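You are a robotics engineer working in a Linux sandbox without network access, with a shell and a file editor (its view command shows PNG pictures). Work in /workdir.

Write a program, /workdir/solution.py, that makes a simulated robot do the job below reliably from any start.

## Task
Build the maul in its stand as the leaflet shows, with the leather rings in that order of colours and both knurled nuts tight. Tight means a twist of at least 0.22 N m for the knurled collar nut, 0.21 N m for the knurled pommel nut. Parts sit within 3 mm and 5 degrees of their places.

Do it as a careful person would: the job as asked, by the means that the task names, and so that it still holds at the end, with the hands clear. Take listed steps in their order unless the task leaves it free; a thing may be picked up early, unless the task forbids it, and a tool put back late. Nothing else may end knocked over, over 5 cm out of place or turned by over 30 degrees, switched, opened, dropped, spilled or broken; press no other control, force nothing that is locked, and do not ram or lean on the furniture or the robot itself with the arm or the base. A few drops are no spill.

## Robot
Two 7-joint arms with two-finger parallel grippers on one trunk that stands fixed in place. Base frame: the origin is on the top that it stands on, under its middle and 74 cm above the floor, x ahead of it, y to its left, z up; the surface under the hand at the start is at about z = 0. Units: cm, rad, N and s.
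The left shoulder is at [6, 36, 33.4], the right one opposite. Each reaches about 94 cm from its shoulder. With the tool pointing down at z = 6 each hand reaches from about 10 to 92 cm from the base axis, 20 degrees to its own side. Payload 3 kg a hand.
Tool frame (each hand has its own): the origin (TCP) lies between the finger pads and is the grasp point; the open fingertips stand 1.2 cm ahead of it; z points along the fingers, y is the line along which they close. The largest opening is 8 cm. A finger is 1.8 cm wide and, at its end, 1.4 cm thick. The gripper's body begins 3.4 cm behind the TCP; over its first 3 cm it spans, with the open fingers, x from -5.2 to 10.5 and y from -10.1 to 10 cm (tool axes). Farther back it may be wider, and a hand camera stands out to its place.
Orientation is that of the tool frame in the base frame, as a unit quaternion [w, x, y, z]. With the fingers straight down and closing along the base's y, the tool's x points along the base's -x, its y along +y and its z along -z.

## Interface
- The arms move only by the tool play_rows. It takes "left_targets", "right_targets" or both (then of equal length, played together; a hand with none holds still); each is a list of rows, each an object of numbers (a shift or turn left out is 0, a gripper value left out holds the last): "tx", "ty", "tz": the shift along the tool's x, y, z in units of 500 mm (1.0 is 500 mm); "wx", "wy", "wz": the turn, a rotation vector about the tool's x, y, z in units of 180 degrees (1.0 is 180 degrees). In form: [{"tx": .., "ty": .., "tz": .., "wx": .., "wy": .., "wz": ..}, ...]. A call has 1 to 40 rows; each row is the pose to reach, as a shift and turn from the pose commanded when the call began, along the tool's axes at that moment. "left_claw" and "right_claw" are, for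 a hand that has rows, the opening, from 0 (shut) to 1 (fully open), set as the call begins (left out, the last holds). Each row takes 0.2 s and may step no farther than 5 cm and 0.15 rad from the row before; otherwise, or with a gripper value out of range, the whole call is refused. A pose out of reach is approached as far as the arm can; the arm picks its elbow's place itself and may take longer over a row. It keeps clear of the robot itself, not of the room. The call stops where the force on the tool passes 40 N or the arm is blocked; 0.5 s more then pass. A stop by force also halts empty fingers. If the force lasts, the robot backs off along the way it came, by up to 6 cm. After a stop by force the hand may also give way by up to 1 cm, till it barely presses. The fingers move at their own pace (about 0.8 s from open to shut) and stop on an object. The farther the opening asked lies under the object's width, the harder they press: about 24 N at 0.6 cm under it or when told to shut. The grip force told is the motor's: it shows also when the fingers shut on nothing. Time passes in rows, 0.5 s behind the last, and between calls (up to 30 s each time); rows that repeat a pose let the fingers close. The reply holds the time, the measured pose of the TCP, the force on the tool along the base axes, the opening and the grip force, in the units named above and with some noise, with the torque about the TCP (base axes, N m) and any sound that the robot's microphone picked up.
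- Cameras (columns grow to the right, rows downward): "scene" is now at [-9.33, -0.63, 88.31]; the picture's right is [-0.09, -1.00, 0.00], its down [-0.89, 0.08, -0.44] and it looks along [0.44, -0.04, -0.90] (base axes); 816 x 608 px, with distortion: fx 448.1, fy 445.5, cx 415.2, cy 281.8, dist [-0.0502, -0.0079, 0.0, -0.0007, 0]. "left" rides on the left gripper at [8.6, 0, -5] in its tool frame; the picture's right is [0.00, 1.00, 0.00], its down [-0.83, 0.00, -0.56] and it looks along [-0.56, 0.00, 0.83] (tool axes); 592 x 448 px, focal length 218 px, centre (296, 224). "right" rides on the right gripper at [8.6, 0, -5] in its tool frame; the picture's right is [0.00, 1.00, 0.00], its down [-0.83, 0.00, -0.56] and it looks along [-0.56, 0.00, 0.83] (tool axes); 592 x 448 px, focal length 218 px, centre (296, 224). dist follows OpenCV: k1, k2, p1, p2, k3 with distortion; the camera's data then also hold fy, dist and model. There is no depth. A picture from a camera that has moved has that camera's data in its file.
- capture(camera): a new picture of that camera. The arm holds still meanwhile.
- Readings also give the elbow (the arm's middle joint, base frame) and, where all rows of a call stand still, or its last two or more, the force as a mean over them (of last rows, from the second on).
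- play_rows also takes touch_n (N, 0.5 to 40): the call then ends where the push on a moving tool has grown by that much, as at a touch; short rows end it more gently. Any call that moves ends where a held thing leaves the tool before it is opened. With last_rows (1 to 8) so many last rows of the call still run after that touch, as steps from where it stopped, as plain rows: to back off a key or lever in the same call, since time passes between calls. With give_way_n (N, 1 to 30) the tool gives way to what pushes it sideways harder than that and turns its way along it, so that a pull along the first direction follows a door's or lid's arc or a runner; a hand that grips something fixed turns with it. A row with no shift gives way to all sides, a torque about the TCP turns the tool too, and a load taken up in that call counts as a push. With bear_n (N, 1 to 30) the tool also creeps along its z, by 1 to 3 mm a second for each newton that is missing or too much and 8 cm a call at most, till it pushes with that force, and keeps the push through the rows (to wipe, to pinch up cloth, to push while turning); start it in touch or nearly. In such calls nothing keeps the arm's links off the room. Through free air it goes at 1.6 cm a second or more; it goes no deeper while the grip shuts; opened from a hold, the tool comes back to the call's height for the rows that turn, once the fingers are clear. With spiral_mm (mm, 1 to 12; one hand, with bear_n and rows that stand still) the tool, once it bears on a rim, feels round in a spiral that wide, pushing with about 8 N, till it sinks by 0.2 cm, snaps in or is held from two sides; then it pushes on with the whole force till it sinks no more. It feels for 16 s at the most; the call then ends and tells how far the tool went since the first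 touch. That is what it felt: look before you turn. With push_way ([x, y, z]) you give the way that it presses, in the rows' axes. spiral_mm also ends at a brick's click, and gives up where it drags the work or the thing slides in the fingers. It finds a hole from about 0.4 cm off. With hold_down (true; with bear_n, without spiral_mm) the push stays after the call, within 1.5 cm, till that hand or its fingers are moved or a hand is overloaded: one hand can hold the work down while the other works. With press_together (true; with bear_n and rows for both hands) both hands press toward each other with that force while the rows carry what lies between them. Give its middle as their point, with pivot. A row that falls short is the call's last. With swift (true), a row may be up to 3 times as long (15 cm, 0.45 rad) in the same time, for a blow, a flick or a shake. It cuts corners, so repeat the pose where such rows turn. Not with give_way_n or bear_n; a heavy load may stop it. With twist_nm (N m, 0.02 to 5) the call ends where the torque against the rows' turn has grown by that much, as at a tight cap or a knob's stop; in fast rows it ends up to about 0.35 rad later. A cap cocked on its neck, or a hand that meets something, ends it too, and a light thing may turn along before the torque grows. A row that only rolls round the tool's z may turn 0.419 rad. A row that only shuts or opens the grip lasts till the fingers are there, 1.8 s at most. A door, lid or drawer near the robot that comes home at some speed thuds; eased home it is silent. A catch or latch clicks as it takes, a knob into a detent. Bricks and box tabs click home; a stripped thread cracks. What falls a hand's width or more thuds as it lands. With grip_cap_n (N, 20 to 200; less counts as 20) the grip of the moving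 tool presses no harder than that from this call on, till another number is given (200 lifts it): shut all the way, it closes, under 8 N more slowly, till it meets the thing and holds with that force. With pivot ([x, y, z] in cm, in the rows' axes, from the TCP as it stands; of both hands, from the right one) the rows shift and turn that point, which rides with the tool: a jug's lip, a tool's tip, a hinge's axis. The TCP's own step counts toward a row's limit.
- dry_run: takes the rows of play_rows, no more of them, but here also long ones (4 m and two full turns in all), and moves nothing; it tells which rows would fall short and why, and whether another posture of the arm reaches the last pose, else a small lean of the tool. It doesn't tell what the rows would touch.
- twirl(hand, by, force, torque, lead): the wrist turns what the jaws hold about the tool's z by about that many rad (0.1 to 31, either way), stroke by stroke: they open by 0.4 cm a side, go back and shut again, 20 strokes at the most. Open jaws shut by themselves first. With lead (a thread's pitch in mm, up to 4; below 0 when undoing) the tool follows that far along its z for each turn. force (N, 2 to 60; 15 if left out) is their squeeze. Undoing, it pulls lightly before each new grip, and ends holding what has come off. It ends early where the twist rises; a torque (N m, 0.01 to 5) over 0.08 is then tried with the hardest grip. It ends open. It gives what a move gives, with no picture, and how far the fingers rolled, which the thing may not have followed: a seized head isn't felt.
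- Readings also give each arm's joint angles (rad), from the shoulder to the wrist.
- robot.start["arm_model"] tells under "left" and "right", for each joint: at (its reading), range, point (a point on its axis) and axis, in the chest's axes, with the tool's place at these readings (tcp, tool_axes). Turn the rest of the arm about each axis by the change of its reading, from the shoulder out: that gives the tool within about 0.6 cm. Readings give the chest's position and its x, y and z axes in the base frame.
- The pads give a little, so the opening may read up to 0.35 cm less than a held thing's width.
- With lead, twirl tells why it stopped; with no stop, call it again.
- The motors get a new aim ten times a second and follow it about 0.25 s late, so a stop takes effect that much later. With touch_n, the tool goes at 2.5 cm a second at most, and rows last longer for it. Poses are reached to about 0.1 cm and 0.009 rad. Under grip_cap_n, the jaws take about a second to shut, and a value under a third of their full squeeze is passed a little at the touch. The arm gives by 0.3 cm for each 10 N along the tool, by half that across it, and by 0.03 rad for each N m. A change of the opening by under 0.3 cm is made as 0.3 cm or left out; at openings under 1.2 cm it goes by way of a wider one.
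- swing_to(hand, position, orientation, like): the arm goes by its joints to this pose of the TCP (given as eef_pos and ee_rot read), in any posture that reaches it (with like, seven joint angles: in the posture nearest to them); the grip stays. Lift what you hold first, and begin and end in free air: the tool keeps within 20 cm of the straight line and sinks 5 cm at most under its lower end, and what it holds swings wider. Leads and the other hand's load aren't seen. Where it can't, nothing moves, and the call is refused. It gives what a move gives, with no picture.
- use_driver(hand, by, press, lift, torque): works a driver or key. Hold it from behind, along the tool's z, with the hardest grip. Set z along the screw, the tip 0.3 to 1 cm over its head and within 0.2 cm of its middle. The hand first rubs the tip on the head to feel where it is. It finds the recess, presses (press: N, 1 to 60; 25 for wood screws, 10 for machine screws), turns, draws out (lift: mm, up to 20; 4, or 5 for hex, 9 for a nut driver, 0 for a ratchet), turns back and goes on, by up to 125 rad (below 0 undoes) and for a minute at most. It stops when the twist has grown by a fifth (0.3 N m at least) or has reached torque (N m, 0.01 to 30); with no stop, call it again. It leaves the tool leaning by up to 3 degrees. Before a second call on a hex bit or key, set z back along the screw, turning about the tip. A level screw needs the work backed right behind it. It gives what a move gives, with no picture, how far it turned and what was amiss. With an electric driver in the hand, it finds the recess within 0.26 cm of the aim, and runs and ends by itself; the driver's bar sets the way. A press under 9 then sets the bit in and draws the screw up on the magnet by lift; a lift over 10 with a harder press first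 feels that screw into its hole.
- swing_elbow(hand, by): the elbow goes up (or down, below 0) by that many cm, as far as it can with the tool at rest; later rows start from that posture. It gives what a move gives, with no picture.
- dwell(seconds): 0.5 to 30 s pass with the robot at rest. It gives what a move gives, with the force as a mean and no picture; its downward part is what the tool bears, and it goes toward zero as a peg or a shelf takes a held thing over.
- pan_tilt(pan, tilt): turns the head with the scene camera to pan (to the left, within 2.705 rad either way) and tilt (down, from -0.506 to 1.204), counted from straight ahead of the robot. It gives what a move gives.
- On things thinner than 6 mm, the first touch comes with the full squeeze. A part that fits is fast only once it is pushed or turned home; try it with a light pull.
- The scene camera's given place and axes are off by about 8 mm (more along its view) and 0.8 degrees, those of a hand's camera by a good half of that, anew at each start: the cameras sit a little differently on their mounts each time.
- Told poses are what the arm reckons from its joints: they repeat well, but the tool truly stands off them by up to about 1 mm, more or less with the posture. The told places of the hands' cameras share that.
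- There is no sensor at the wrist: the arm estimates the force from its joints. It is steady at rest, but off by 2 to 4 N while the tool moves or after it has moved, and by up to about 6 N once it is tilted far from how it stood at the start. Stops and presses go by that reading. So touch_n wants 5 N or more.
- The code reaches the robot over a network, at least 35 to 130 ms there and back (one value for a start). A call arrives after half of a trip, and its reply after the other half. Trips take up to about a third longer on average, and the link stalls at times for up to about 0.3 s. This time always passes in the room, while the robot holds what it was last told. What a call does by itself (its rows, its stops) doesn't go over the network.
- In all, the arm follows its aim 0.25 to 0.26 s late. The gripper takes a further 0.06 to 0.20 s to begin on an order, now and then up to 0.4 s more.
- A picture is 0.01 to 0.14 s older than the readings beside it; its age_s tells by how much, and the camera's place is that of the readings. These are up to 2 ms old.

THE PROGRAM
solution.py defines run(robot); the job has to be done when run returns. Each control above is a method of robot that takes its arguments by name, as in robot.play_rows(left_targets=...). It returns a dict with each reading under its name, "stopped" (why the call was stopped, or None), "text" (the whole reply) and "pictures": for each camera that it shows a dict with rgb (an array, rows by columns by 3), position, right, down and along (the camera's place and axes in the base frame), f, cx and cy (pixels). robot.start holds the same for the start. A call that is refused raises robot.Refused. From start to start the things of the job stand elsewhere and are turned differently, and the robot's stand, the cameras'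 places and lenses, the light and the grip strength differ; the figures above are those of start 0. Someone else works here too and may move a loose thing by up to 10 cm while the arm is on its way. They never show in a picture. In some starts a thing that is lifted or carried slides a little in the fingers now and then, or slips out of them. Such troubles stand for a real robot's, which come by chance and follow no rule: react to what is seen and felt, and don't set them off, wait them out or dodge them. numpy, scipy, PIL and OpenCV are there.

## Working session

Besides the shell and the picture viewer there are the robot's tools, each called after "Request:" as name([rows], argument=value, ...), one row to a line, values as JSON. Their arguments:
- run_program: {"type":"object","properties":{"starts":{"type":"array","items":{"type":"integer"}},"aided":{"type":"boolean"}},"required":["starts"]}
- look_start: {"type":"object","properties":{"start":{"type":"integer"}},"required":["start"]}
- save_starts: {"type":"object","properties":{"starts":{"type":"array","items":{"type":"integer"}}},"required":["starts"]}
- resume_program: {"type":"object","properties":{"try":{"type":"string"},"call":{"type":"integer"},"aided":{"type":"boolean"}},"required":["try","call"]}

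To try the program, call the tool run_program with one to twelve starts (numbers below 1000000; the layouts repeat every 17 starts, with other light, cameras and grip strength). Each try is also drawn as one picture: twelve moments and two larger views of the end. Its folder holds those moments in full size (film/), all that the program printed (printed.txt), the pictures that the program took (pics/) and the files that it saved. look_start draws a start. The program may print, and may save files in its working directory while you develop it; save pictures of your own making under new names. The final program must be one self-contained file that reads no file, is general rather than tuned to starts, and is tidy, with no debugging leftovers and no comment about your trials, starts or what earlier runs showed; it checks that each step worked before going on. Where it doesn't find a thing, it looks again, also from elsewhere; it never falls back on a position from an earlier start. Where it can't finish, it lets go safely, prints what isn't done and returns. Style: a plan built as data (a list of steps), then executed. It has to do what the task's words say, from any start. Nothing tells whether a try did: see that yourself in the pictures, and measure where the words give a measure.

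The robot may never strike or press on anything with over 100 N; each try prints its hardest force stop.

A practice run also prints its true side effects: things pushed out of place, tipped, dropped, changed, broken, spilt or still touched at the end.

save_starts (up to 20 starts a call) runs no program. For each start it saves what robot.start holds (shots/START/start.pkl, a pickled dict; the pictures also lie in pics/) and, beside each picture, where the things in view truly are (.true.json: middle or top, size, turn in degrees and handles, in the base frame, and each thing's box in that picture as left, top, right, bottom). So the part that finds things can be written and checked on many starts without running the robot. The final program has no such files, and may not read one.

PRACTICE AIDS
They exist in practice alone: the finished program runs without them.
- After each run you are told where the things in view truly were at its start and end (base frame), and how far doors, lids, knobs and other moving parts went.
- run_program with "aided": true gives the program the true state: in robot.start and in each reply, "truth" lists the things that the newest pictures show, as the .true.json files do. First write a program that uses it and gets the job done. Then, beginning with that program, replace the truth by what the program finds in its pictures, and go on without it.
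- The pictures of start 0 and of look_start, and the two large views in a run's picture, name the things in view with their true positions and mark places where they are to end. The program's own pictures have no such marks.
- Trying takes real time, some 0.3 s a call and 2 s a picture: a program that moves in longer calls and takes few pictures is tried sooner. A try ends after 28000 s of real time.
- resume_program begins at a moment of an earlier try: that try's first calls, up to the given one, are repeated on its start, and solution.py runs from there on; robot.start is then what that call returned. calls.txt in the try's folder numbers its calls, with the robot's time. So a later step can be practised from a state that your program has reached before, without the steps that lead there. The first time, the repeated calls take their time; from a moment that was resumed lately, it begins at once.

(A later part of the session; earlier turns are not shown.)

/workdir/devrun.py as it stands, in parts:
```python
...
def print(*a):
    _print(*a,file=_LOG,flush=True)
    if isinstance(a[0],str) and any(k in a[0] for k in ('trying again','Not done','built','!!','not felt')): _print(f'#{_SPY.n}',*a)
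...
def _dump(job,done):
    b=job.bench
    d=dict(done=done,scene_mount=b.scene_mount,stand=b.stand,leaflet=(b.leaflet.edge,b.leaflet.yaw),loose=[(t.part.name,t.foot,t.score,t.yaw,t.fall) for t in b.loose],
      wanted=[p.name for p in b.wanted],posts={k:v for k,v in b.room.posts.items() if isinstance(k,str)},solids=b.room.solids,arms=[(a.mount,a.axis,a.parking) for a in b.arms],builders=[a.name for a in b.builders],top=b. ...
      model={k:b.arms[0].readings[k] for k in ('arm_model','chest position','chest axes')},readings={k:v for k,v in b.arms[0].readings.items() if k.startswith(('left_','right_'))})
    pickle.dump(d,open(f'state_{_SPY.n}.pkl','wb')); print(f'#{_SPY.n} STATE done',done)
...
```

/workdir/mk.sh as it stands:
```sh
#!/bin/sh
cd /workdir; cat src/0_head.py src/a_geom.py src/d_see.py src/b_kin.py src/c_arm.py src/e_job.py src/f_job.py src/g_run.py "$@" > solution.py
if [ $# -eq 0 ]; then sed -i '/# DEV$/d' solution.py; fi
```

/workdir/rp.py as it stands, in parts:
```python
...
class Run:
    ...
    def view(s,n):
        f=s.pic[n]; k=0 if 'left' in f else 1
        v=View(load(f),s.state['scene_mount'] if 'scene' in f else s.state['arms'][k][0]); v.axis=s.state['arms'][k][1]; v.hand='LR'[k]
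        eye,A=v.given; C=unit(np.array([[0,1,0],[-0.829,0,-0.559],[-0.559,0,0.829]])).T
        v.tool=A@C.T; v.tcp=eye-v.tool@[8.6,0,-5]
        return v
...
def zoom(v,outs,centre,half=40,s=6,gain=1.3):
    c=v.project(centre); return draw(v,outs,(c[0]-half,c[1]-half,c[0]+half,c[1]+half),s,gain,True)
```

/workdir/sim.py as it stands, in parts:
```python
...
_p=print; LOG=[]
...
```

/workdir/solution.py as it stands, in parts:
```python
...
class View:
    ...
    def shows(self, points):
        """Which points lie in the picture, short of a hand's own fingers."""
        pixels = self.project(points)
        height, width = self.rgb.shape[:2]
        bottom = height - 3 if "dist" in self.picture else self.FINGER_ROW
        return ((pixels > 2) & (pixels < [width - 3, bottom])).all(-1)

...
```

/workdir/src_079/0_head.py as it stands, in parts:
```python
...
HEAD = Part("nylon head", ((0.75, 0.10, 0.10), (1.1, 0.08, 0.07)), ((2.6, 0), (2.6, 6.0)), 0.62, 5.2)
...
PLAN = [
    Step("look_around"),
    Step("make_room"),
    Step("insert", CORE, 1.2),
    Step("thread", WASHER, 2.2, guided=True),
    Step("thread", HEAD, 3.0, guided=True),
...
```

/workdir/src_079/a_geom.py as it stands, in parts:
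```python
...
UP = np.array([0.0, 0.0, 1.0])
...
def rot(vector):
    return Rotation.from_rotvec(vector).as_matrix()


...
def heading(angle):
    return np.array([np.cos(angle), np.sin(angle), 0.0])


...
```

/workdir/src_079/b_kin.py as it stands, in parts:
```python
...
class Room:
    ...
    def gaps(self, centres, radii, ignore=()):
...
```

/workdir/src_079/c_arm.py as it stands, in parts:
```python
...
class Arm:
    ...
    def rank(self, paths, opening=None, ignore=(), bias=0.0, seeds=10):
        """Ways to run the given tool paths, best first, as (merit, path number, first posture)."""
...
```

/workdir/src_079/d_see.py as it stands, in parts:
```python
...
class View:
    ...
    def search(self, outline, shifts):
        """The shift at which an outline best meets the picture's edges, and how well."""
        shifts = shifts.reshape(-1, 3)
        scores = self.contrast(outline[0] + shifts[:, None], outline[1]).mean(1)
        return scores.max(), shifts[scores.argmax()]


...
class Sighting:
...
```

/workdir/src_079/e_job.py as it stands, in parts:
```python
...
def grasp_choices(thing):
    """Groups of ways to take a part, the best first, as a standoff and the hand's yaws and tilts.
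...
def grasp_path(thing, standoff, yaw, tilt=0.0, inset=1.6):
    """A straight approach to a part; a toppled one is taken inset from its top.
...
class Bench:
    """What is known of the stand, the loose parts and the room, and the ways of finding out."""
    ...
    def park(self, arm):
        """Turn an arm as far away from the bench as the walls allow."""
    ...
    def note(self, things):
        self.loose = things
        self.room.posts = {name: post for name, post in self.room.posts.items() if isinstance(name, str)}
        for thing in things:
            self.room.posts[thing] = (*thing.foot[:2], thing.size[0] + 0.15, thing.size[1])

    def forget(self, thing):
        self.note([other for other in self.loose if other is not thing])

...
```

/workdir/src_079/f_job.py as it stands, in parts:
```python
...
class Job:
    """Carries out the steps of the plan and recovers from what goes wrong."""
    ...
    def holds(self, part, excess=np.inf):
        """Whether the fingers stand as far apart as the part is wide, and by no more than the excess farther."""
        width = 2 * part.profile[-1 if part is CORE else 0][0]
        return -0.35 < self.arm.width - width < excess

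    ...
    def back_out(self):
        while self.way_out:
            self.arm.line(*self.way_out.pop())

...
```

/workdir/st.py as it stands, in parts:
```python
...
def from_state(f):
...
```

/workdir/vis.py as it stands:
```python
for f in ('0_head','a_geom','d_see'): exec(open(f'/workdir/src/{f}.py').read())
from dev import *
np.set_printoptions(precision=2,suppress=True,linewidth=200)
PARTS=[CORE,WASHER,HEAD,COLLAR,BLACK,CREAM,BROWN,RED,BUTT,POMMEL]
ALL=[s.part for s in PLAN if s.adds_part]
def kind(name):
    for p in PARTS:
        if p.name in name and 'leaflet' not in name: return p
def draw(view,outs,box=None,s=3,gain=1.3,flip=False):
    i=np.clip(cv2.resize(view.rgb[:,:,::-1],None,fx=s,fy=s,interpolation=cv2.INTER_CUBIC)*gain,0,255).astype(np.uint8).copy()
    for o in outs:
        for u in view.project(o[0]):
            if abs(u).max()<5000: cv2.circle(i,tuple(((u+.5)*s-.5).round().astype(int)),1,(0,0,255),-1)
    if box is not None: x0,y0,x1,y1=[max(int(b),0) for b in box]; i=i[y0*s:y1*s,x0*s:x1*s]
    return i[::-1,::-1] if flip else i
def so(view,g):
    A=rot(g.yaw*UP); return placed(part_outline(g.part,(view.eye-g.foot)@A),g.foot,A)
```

View /workdir/runs/079_start821/film.png

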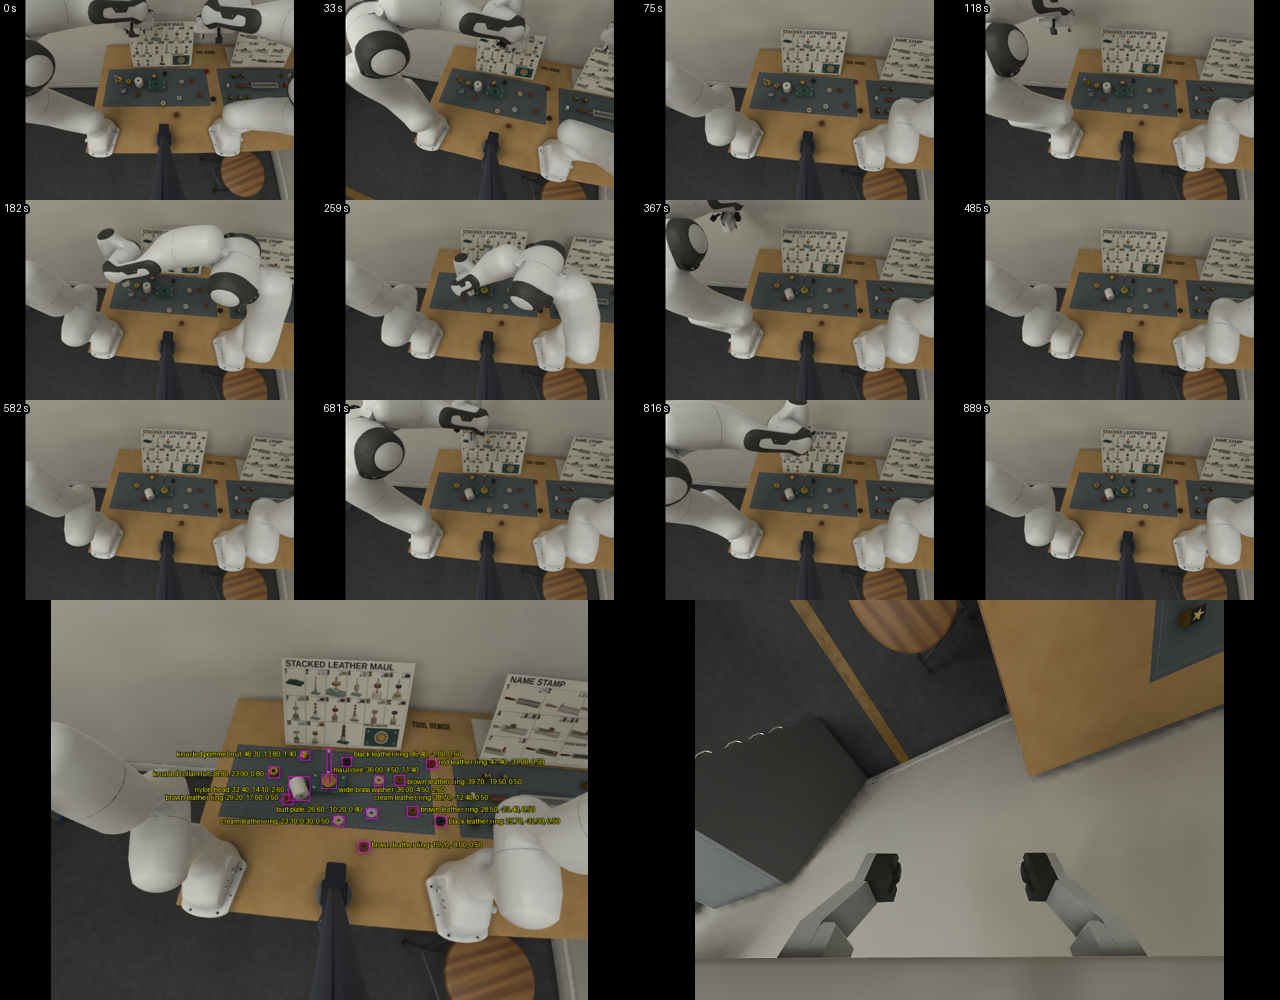

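View /workdir/runs/079_start830/film.png

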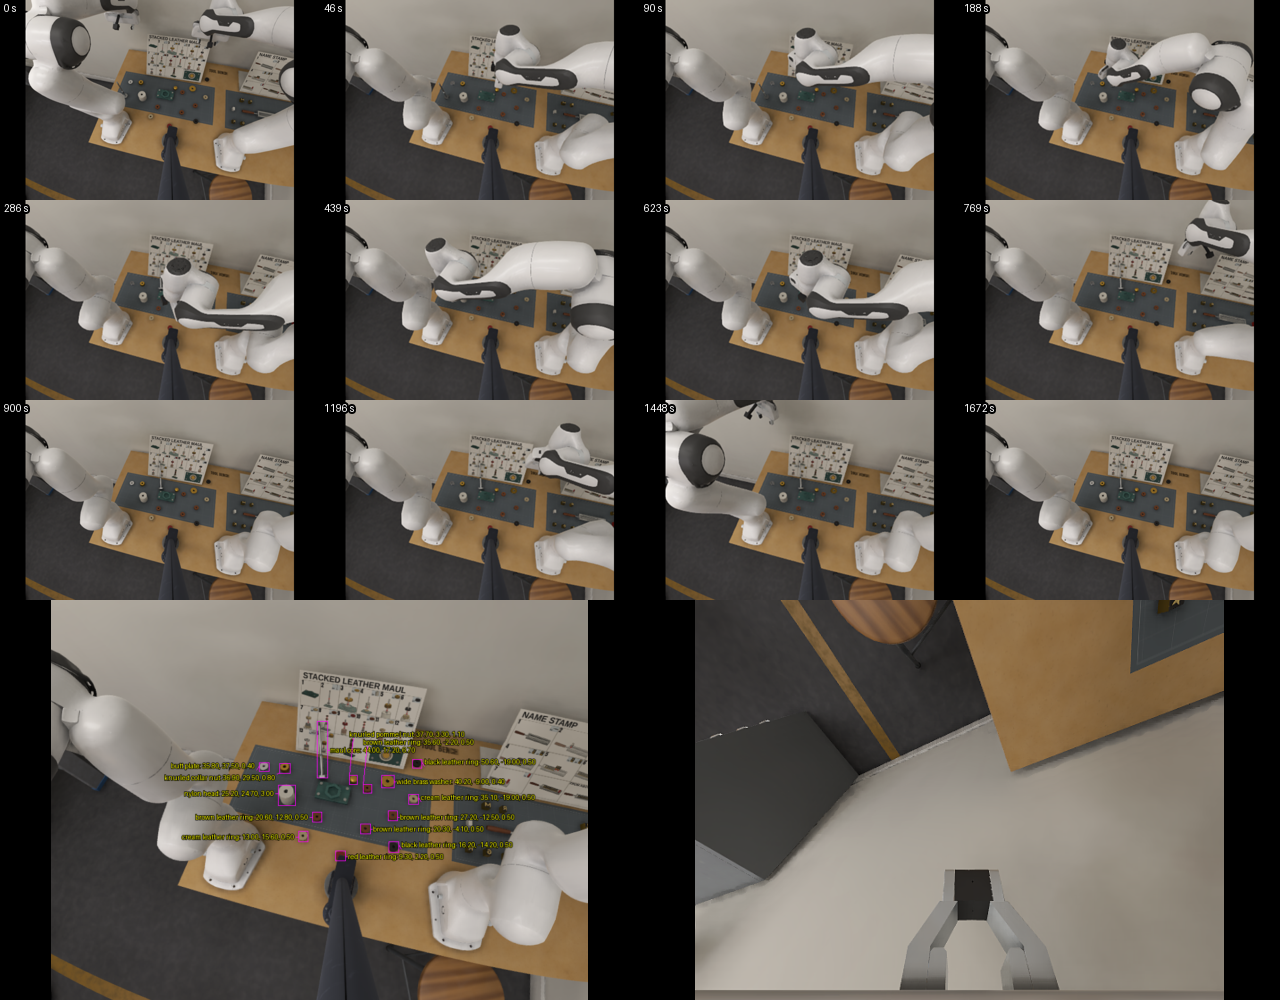

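```bash
cd /workdir && sed -n 68,110p devrun.py | cut -c1-260; grep -ln "HEAD" t6*.py t7*.py | tr '\n' ' '; cat st.py | cut -c1-220 | head -50
```

```text
    global _SPY
    _SPY=Spy(robot); t=_t.process_time()
    if _RESUME:
        d=pickle.loads(base64.b64decode(_RESUME[1])); _SPY.n=_RESUME[0]; _SPY.start={**d['model'],**d['readings'],**robot.start}
        def prep(b):
            b.scene_mount,b.stand,b.leaflet,b.wanted=d['scene_mount'],d['stand'],Leaflet(*d['leaflet']),[_PN[n] for n in d['wanted']]
            b.room.posts,b.room.solids=d['posts'],d['solids']; b.note([Sighting(_PN[n],*r) for n,*r in d['loose']])
            b.stack_top=d.get('top',0); b.builders=[a for a in b.arms if a.name in d['builders']]
            for a,v in zip(b.arms,d['arms']): a.mount,a.axis,a.parking=v
            b.upset=set(_UPSET); b.note([t for t in b.loose if t.part not in _UPSET])
        Bench.prepare=prep; _done[0]=d['done']; PLAN[:]=PLAN[d['done']:_RESUME[2]]
    if _FAST(robot.start):
        PLAN[:]=[st if st.seat<10.5 else Step(st.action,st.part,st.seat+1.05) for st in PLAN if 'tighten' not in st.action and st.part not in (BUTT,POMMEL)]
    _run(_SPY)
    T=_SPY.capture(camera='scene').get('truth',[]); _print('cpu',round(_t.process_time()-t),'calls',_SPY.n)
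t64.py t68.py exec(open('/workdir/sim.py').read().split("if __name__")[0])
PN={p.name:p for p in PARTS}
def from_state(f):
    d=pickle.load(open(f,'rb')); R=Fake(17); R.start={**d['model'],**d['readings']}; R.r=dict(R.start)
    R.ch={h:Chain(R.start['arm_model'][h],np.array(R.start['chest position']),np.array(R.start['chest axes'])) for h in('left','right')}
    job=Job(R); b=job.bench
    b.scene_mount,b.stand,b.leaflet,b.wanted=d['scene_mount'],d['stand'],Leaflet(*d['leaflet']),[PN[n] for n in d['wanted']]
    b.room.posts,b.room.solids=d['posts'],d['solids']; b.note([Sighting(PN[n],f,s,y,*r) for n,f,s,y,*r in d['loose']])
    b.stack_top=d.get('top',0); b.builders=[a for a in b.arms if a.name in d['builders']]
    for a,v in zip(b.arms,d['arms']): a.mount,a.axis,a.parking=v
    return job,b
```

```bash
cd /workdir && cat t68.py | cut -c1-240 && cat >> devrun.py <<'E'
_rc=Job.recover
def _recover(job):
    lost=bool(job.arm and job.arm.load and not job.holds(job.gripped.part))
    if lost: job.back_out(); _dump(job,_done[0]); print('lost',job.gripped.part.name)
    _rc(job)
Job.recover=_recover
E
cat > stop2.py <<'E'
_gu=Bench.give_up_on; _n=[0]
def _give_up(b,t,reason):
    _n[0]+=1
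    if _n[0]>=3: PLAN[:]=[]; raise KeyboardInterrupt
    return _gu(b,t,reason)
Bench.give_up_on=_give_up
_r2=run
def run(robot):
    PLAN[:]=PLAN
    _co2=Job.carry_out
    def co(job,step): return _done[0]<5 and _co2(job,step)
    Job.carry_out=co
    try: _r2(robot)
    except KeyboardInterrupt: _print('stopped early')
E
sh mk.sh devrun.py stop2.py
```

```text
from vis import *
D='/workdir/runs/061_start307/pics/'
L=Leaflet(np.array([50.,4,0]),0.0)
ims=[]
for n in ('176_right','179_right','238_right','241_right','370_right','451_right'):
    v=View(load(D+n+'.png'))
    r=[x for x in find_parts(v,[HEAD],[HEAD],np.array([26,25.,0]),6,L,0.3)]
    print(n,[(x.foot[:2].round(2).tolist(),round(float(x.score),2),round(float(np.degrees(x.yaw))),round(x.fall,1)) for x in r[:2]])
    ims.append(draw(v,[r[0].outline(v)] if r else [],(146,90,446,390),1,1.2,True))
cv2.imwrite('v/a.png',tile([cv2.resize(np.ascontiguousarray(i),(360,360)) for i in ims],3))
```

Request:
run_program(starts=[821,830])

```text
start 821: the program ran to its end; ended at 410 s after 224 calls; force stops 0; side effects: none; picture: runs/080_start821/film.png
truly, at the start (base frame, cm): maul core middle [32.1, 26.7, 10.2], turned -22.0 degrees; wide brass washer middle [41.1, 31.3, 0.4], turned 178.0 degrees; nylon head middle [36.9, 16.3, 3.0], turned -54.0 degrees; black leather ring middle [25.7, -32.3, 0.5], turned -27.0 degrees; cream leather ring middle [23.1, 0.3, 0.5], turned -66.0 degrees; brown leather ring middle [28.5, -23.4, 0.5], turned -74.0 degrees; brown leather ring middle [39.7, -19.5, 0.5], turned 178.0 degrees; red leather ring middle [47.4, -31.0, 0.5], turned 44.0 degrees; brown leather ring middle [15.2, -8.0, 0.5], turned 152.0 degrees; brown leather ring middle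 [29.2, 17.6, 0.5], turned -50.0 degrees; cream leather ring middle [38.7, -12.4, 0.5], turned -123.0 degrees; black leather ring middle [45.4, -1.0, 0.5], turned -141.0 degrees; butt plate middle [26.6, -10.2, 0.4], turned -128.0 degrees; knurled collar nut middle [38.9, 23.9, 0.8], turned 103.0 degrees; knurled pommel nut middle [43.0, 6.3, 1.1], turned -91.0 degrees; maul leaflet middle [61.2, 1.0, 13.3], turned -88.0 degrees
truly, at the end (base frame, cm): maul core middle [36.0, 4.5, 11.4], turned -30.0 degrees; wide brass washer middle [51.1, 19.5, 1.9], turned 81.0 degrees; nylon head middle [36.9, 16.3, 3.0], turned -54.0 degrees; black leather ring middle [25.7, -32.3, 0.5], turned -27.0 degrees; cream leather ring middle [23.1, 0.3, 0.5], turned -66.0 degrees; brown leather ring middle [28.5, -23.4, 0.5], turned -74.0 degrees; brown leather ring middle [39.7, -19.5, 0.5], turned 178.0 degrees; red leather ring middle [47.4, -31.0, 0.5], turned 44.0 degrees; brown leather ring middle [15.2, -8.0, 0.5], turned 152.0 degrees; brown leather ring middle [29.2, 17.6, 0.5], turned -50.0 degrees; cream leather ring middle [38.7, -12.4, 0.5], turned -123.0 degrees; black leather ring middle [45.4, -1.0, 0.5], turned -141.0 degrees; butt plate middle [26.6, -10.2, 0.4], turned -128.0 degrees; knurled collar nut middle [38.9, 23.9, 0.8], turned 103.0 degrees; knurled pommel nut middle [23.2, 8.4, 1.1], turned 45.0 degrees
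#150 the right arm was stopped on its way: stopped (right hand): the held thing left the tool; the commanded pose is now the measured one; trying again
#161 no hand can get at the brass washer; trying again
#184 no hand can get at the brass washer; trying again
#216 no brass washer is to be seen; trying again
stopped early

start 830: the program ran to its end; ended at 325 s after 180 calls; force stops 0; side effects: none; picture: runs/080_start830/film.png
truly, at the start (base frame, cm): maul core middle [23.8, 37.4, 10.2], turned 92.0 degrees; wide brass washer middle [40.2, -9.0, 0.4], turned -29.0 degrees; nylon head middle [25.2, 24.7, 3.0], turned -99.0 degrees; black leather ring middle [50.6, -19.0, 0.5], turned 123.0 degrees; cream leather ring middle [13.0, 15.6, 0.5], turned 136.0 degrees; brown leather ring middle [27.2, -12.5, 0.5], turned 123.0 degrees; brown leather ring middle [20.3, -4.1, 0.5], turned 14.0 degrees; red leather ring middle [9.3, 2.2, 0.5], turned -147.0 degrees; brown leather ring middle [20.6, 12.8, 0.5], turned -115.0 degrees; brown leather ring middle [35.6, -2.2, 0.5], turned -164.0 degrees; cream leather ring middle [35.1, -19.0, 0.5], turned 80.0 degrees; black leather ring middle [16.2, -14.2, 0.5], turned 106.0 degrees; butt plate middle [35.8, 37.5, 0.4], turned -129.0 degrees; knurled collar nut middle [36.9, 29.5, 0.8], turned 134.0 degrees; knurled pommel nut middle [37.7, 3.3, 1.1], turned -87.0 degrees; maul leaflet middle [55.5, 7.0, 13.3], turned -88.0 degrees
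truly, at the end (base frame, cm): maul core middle [31.0, 9.5, 11.4], turned 30.0 degrees; nylon head middle [31.0, 9.5, 6.0], turned 0.0 degrees; black leather ring middle [50.6, -19.0, 0.5], turned 123.0 degrees; cream leather ring middle [13.0, 15.6, 0.5], turned 136.0 degrees; brown leather ring middle [27.2, -12.5, 0.5], turned 123.0 degrees; brown leather ring middle [20.3, -4.1, 0.5], turned 14.0 degrees; red leather ring middle [9.3, 2.2, 0.5], turned -147.0 degrees; brown leather ring middle [20.6, 12.8, 0.5], turned -115.0 degrees; brown leather ring middle [35.6, -2.2, 0.5], turned -164.0 degrees; cream leather ring middle [35.1, -19.0, 0.5], turned 80.0 degrees; black leather ring middle [16.2, -14.2, 0.5], turned 106.0 degrees; butt plate middle [35.8, 37.5, 0.4], turned -129.0 degrees; knurled collar nut middle [36.9, 29.5, 0.8], turned 134.0 degrees; knurled pommel nut middle [37.7, 3.3, 1.1], turned -87.0 degrees
#179 Not done: thread (collar nut), tighten from the side (collar nut), thread (black leather ring), thread (cream leather ring), thread (brown leather ring), thread (brown leather ring), thread (red leather ring), thread (brown leather ring), thread (brown leather ring), thread (cream leather ring), thread (black leather ring), thread (butt plate), thread (pommel nut), tighten from above (pommel nut)
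cpu 21 calls 180
```

```bash
cd /workdir && cp solution_079.py solution.py
sed -n '/^#150/,$p' runs/080_start821/log.txt | cut -c1-170 | head -24; ls runs/080_start821/state*; python3 - <<'E'
from rp import *
r=Run('080_start821'); print(r.state['leaflet'])
ims=[]
for n in sorted(r.pic):
    if n<150: continue
    v=r.view(n); p=np.array([51.1,19.5,1.9])
    if v.shows(p[None])[0] and len(ims)<4:
        d=np.linalg.norm(v.eye-p); im=zoom(v,[],p,half=int(7*v.picture['f']/d),s=4); im=cv2.resize(np.ascontiguousarray(im),(300,300)); cv2.putText(im,str(n),(5,20),0,0.6,(0,255,255),2); ims.append(im)
cv2.imwrite('/tmp/w.png',np.hstack(ims))
E
```

```text
#150 251.2 swing r [38.73, 11.14, 25.9] F [-0.3, -2.1, -0.1] w 0.0 heard: thud stopped (right hand): the held thing left the tool; the commanded pose is now the measured 
the right arm was stopped on its way: stopped (right hand): the held thing left the tool; the commanded pose is now the measured one; trying again
#150 STATE done 3
lost brass washer
#155 find_parts [('brass', [51.9, 19.9], 0.77, 0.0, 0.0)]
sits 0.4487885 0.08518922
#159 sits_at brass washer 2.2 False 
sits 0.51210165 0.079709135
#161 sits_at brass washer 2.2 False 
no hand can get at the brass washer; trying again
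#167 find_parts [('brass', [51.8, 19.9], 0.77, 0.0, 0.0)]
#172 find_parts []
#174 find_parts []
#181 find_parts []
#184 find_parts [('brass', [50.8, 18.8], 0.55, 0.0, 0.0)]
no hand can get at the brass washer; trying again
#188 find_parts [('brass', [51.9, 19.9], 0.77, 0.0, 0.0)]
#193 find_parts []
#195 find_parts []
#202 find_parts []
#205 find_parts []
#207 find_parts []
#209 find_parts []
#212 find_parts []
runs/080_start821/state_107.pkl
runs/080_start821/state_136.pkl
runs/080_start821/state_150.pkl
runs/080_start821/state_69.pkl
(array([52.09,  0.92,  0.  ]), np.float64(0.024999999999999994))
```

View /tmp/w.png

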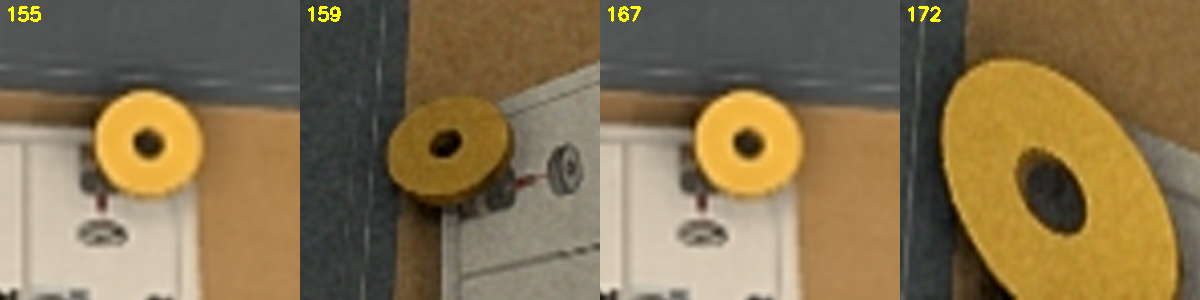

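```bash
cd /workdir
cat t64.py | cut -c1-220; sed -n 1,40p sim.py | cut -c1-200
```

```text
from st import *
from builtins import print as _p
import sys,re,glob
part,done={'h':(HEAD,4),'p':(POMMEL,17)}[sys.argv[1]]
rng=np.random.default_rng(1); res=[]
for d in sorted(glob.glob('runs/057_start*')):
    m=re.search(r'#(\d+) STATE done %d\n'%done,open(d+'/log.txt').read())
    if not m: continue
    for k in range(4):
        job,b=from_state(f'{d}/state_{m[1]}.pkl'); old=max((t for t in b.loose if t.part is part),key=lambda t:t.score); b.forget(old)
        while True:
            th=Sighting(part,old.foot+rng.uniform(2,14)*heading(rng.uniform(0,7)),1,rng.uniform(0,6.28),np.pi/2)
            if b.room.gaps(th.foot[None,None]+UP,np.zeros(1))[0]>th.size[0]*.8: break
        b.note(b.loose+[th])
        try:
            arm,path=_app0(b,th) if '_app0' in globals() else b.approach(th); res.append(round(float(np.arccos(-path[0][1][2,2])),1))
        except Retry: res.append(None); _p('  none',d[-3:],(th.foot-b.stand)[:2].round(),round(np.degrees(th.yaw)),'gap',b.room.gaps(th.foot[None,None]+UP,np.zeros(1),[th])[0].round(1))
import collections; _p(part.name,collections.Counter(res))
"""kinematic stand-in for the whole plan: true vision, no physics"""
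exec(open('/workdir/fake.py').read())
for f in ('f_job','g_run'): exec(open(f'/workdir/src/{f}.py').read())
import os
_p=print; LOG=[]
def print(*a):
    if isinstance(a[0],str) and ('trying' in a[0] or 'Not done' in a[0]): LOG.append(a[0].replace('; trying again','')[:70])
class V: eye=np.array([0,0,50.])
Arm.look=lambda s:V
find_held=lambda v,p,f,A,*a:(f,A)
find_axis=lambda v,o,ax:ax
sits_at=lambda *a:True
GAP=[0]
def find_gap(v,n,s):
    GAP[0]^=1; return 0.2*GAP[0]
Job.holds=lambda s,p,*a:True
Bench.confirm=lambda s,v,t,h,**k:t
Bench.survey=lambda s,*a:None
Arm.moment=property(lambda s:np.array([0,0,0.5*(s.width<1)]))
Fake.twirl=lambda s,**a:dict(s.r,stopped='twist',text='')
_lower=Job.lower
def lower(s,t,low,f,pace=0):
    h=_lower(s,t,0 if low<0 else low,f); return h
Job.lower=lower
_app=Bench.approach
def app(s,t):
    arm,path=_app(s,t); tl=np.arccos(np.clip(-path[0][1][2,2],-1,1))
    if tl>0.1 or arm not in s.builders: LOG.append(f'<{t.part.name[:5]} {t.foot[:2].round()} {arm.name[0]} {tl:.1f}>')
    return arm,path
Bench.approach=app
_br=Job.bring
def br(s,st,*a):
    g=_br(s,st,*a)
    if st.guided and not g: LOG.append(f'UNGUIDED {st.part.name[:7]} {s.arm.name[0]}')
    return g
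Job.bring=br
def make(n,things=None,L=None,stand=None):
    job=Job(Fake([k for k in (n+17,n+34,510+n,493+n) if os.path.exists(f'/workdir/shots/{k}/start.pkl')][0])); b=job.bench
    T,L0=layout(n); things=things or T; L=L or L0
    def prep():
```

```bash
cd /workdir && cat > t78.py <<'E'
"""which extra grasps reach a head that lies near the rod"""
from st import *
from builtins import print as _p
import sys,re,glob,collections
rng=np.random.default_rng(int(sys.argv[1])); res=collections.Counter()
def feasible(b,th,paths,opening): return any(arm.rank(paths,opening,[th],0,20) for arm in b.hands)
for d in sorted(glob.glob(f'runs/{sys.argv[2]}_start*')):
    m=re.search(r'#(\d+) STATE done 4\n',open(d+'/log.txt').read())
    if not m: continue
    for k in range(6):
        job,b=from_state(f'{d}/state_{m[1]}.pkl'); old=max((t for t in b.loose if t.part is HEAD),key=lambda t:t.score); b.forget(old)
        for a in b.arms: b.park(a)
        while True:
            th=Sighting(HEAD,b.stand+rng.uniform(6,15)*heading(rng.uniform(0,7)),1,rng.uniform(0,6.28),np.pi/2)
            if b.room.gaps(th.foot[None,None]+UP,np.zeros(1))[0]>2.6: break
        b.note(b.loose+[th])
        if any(feasible(b,th,[grasp_path(th,s,*w) for w in ways],6.6) for s,ways in grasp_choices(th)): res['usual']+=1; continue
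        T=[0,0.26,-0.26,0.45,-0.5,-0.78]
        ends=feasible(b,th,[grasp_path(th,8,th.yaw+s*np.pi/2+a,t,3) for s in(-1,1) for t in T for a in (0,)],7.6)
        def rolled(path,r):
            R=rot(r*heading(th.yaw)); c=th.foot+2.6*UP; return [(c+R@(p-c),R@A) for p,A in path]
        roll=feasible(b,th,[rolled(grasp_path(th,8,th.yaw+s,t,i),r) for s in(0,np.pi) for t in T for r in(-.3,.3) for i in(1.6,4.4)],6.6)
        res[f'ends {ends} roll {roll}']+=1
        if not(ends or roll): _p('  none',d[-3:],(th.foot-b.stand)[:2].round(),round(np.degrees(th.yaw))%180)
_p(res)
E
(timeout 560 python3 t78.py 1 057 > /tmp/a.txt 2>&1 & timeout 560 python3 t78.py 2 075 > /tmp/b.txt 2>&1; wait); tail -8 /tmp/a.txt /tmp/b.txt 2>/dev/null || (tail -n 8 /tmp/a.txt; tail -n 8 /tmp/b.txt)
```

```text
  none 220 [7. 1.] 92
Counter({'usual': 64, 'ends True roll True': 4, 'ends False roll True': 2, 'ends False roll False': 1, 'ends True roll False': 1})
Counter({'usual': 67, 'ends True roll True': 2, 'ends False roll True': 2, 'ends True roll False': 1})
```

```bash
cd /workdir && ls && wc -l src/*.py
```

```text
allp.pkl
dev.py
devlib.py
devrun.py
e1.py
e2.py
ed.py
fake.py
lib0.py
lib1.py
m.py
m1.npy
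mk.sh
pics
probe.py
probe1.py
probe2.py
probe3.py
proto.py
r1.py
r2.py
r3.py
res.sh
rp.py
runs
shots
sim.py
simall.sh
solution.py
solution_076.py
solution_079.py
src
src_046
src_049
src_057
src_061
src_075
src_076
src_079
src_ctx4
src_ctx5
st.py
start0
stop2.py
t1.py
t10.py
t11.py
t12.py
t13.py
t14.py
t15.py
t16.py
t17.py
t18.py
t19.py
t2.py
t20.py
t21.py
t22.py
t23.py
t24.py
t25.py
t26.py
t27.py
t28.py
t29.py
t3.py
t30.py
t31.py
t32.py
t33.py
t34.py
t35.py
t36.py
t37.py
t38.py
t39.py
t4.py
t40.py
t41.py
t5.py
t50.py
t51.py
t52.py
t53.py
t54.py
t55.py
t56.py
t57.py
t58.py
t59.py
t6.py
t60.py
t61.py
t62.py
t63.py
t64.py
t65.py
t66.py
t67.py
t68.py
t69.py
t7.py
t70.py
t71.py
t72.py
t73.py
t74.py
t75.py
t76.py
t77.py
t78.py
t8.py
t9.py
tmpview.py
topple.py
v
vis.py
x1.py
x2.py
  129 src/0_head.py
   59 src/a_geom.py
  156 src/b_kin.py
  238 src/c_arm.py
  458 src/d_see.py
  321 src/e_job.py
  403 src/f_job.py
    7 src/g_run.py
 1771 total
```

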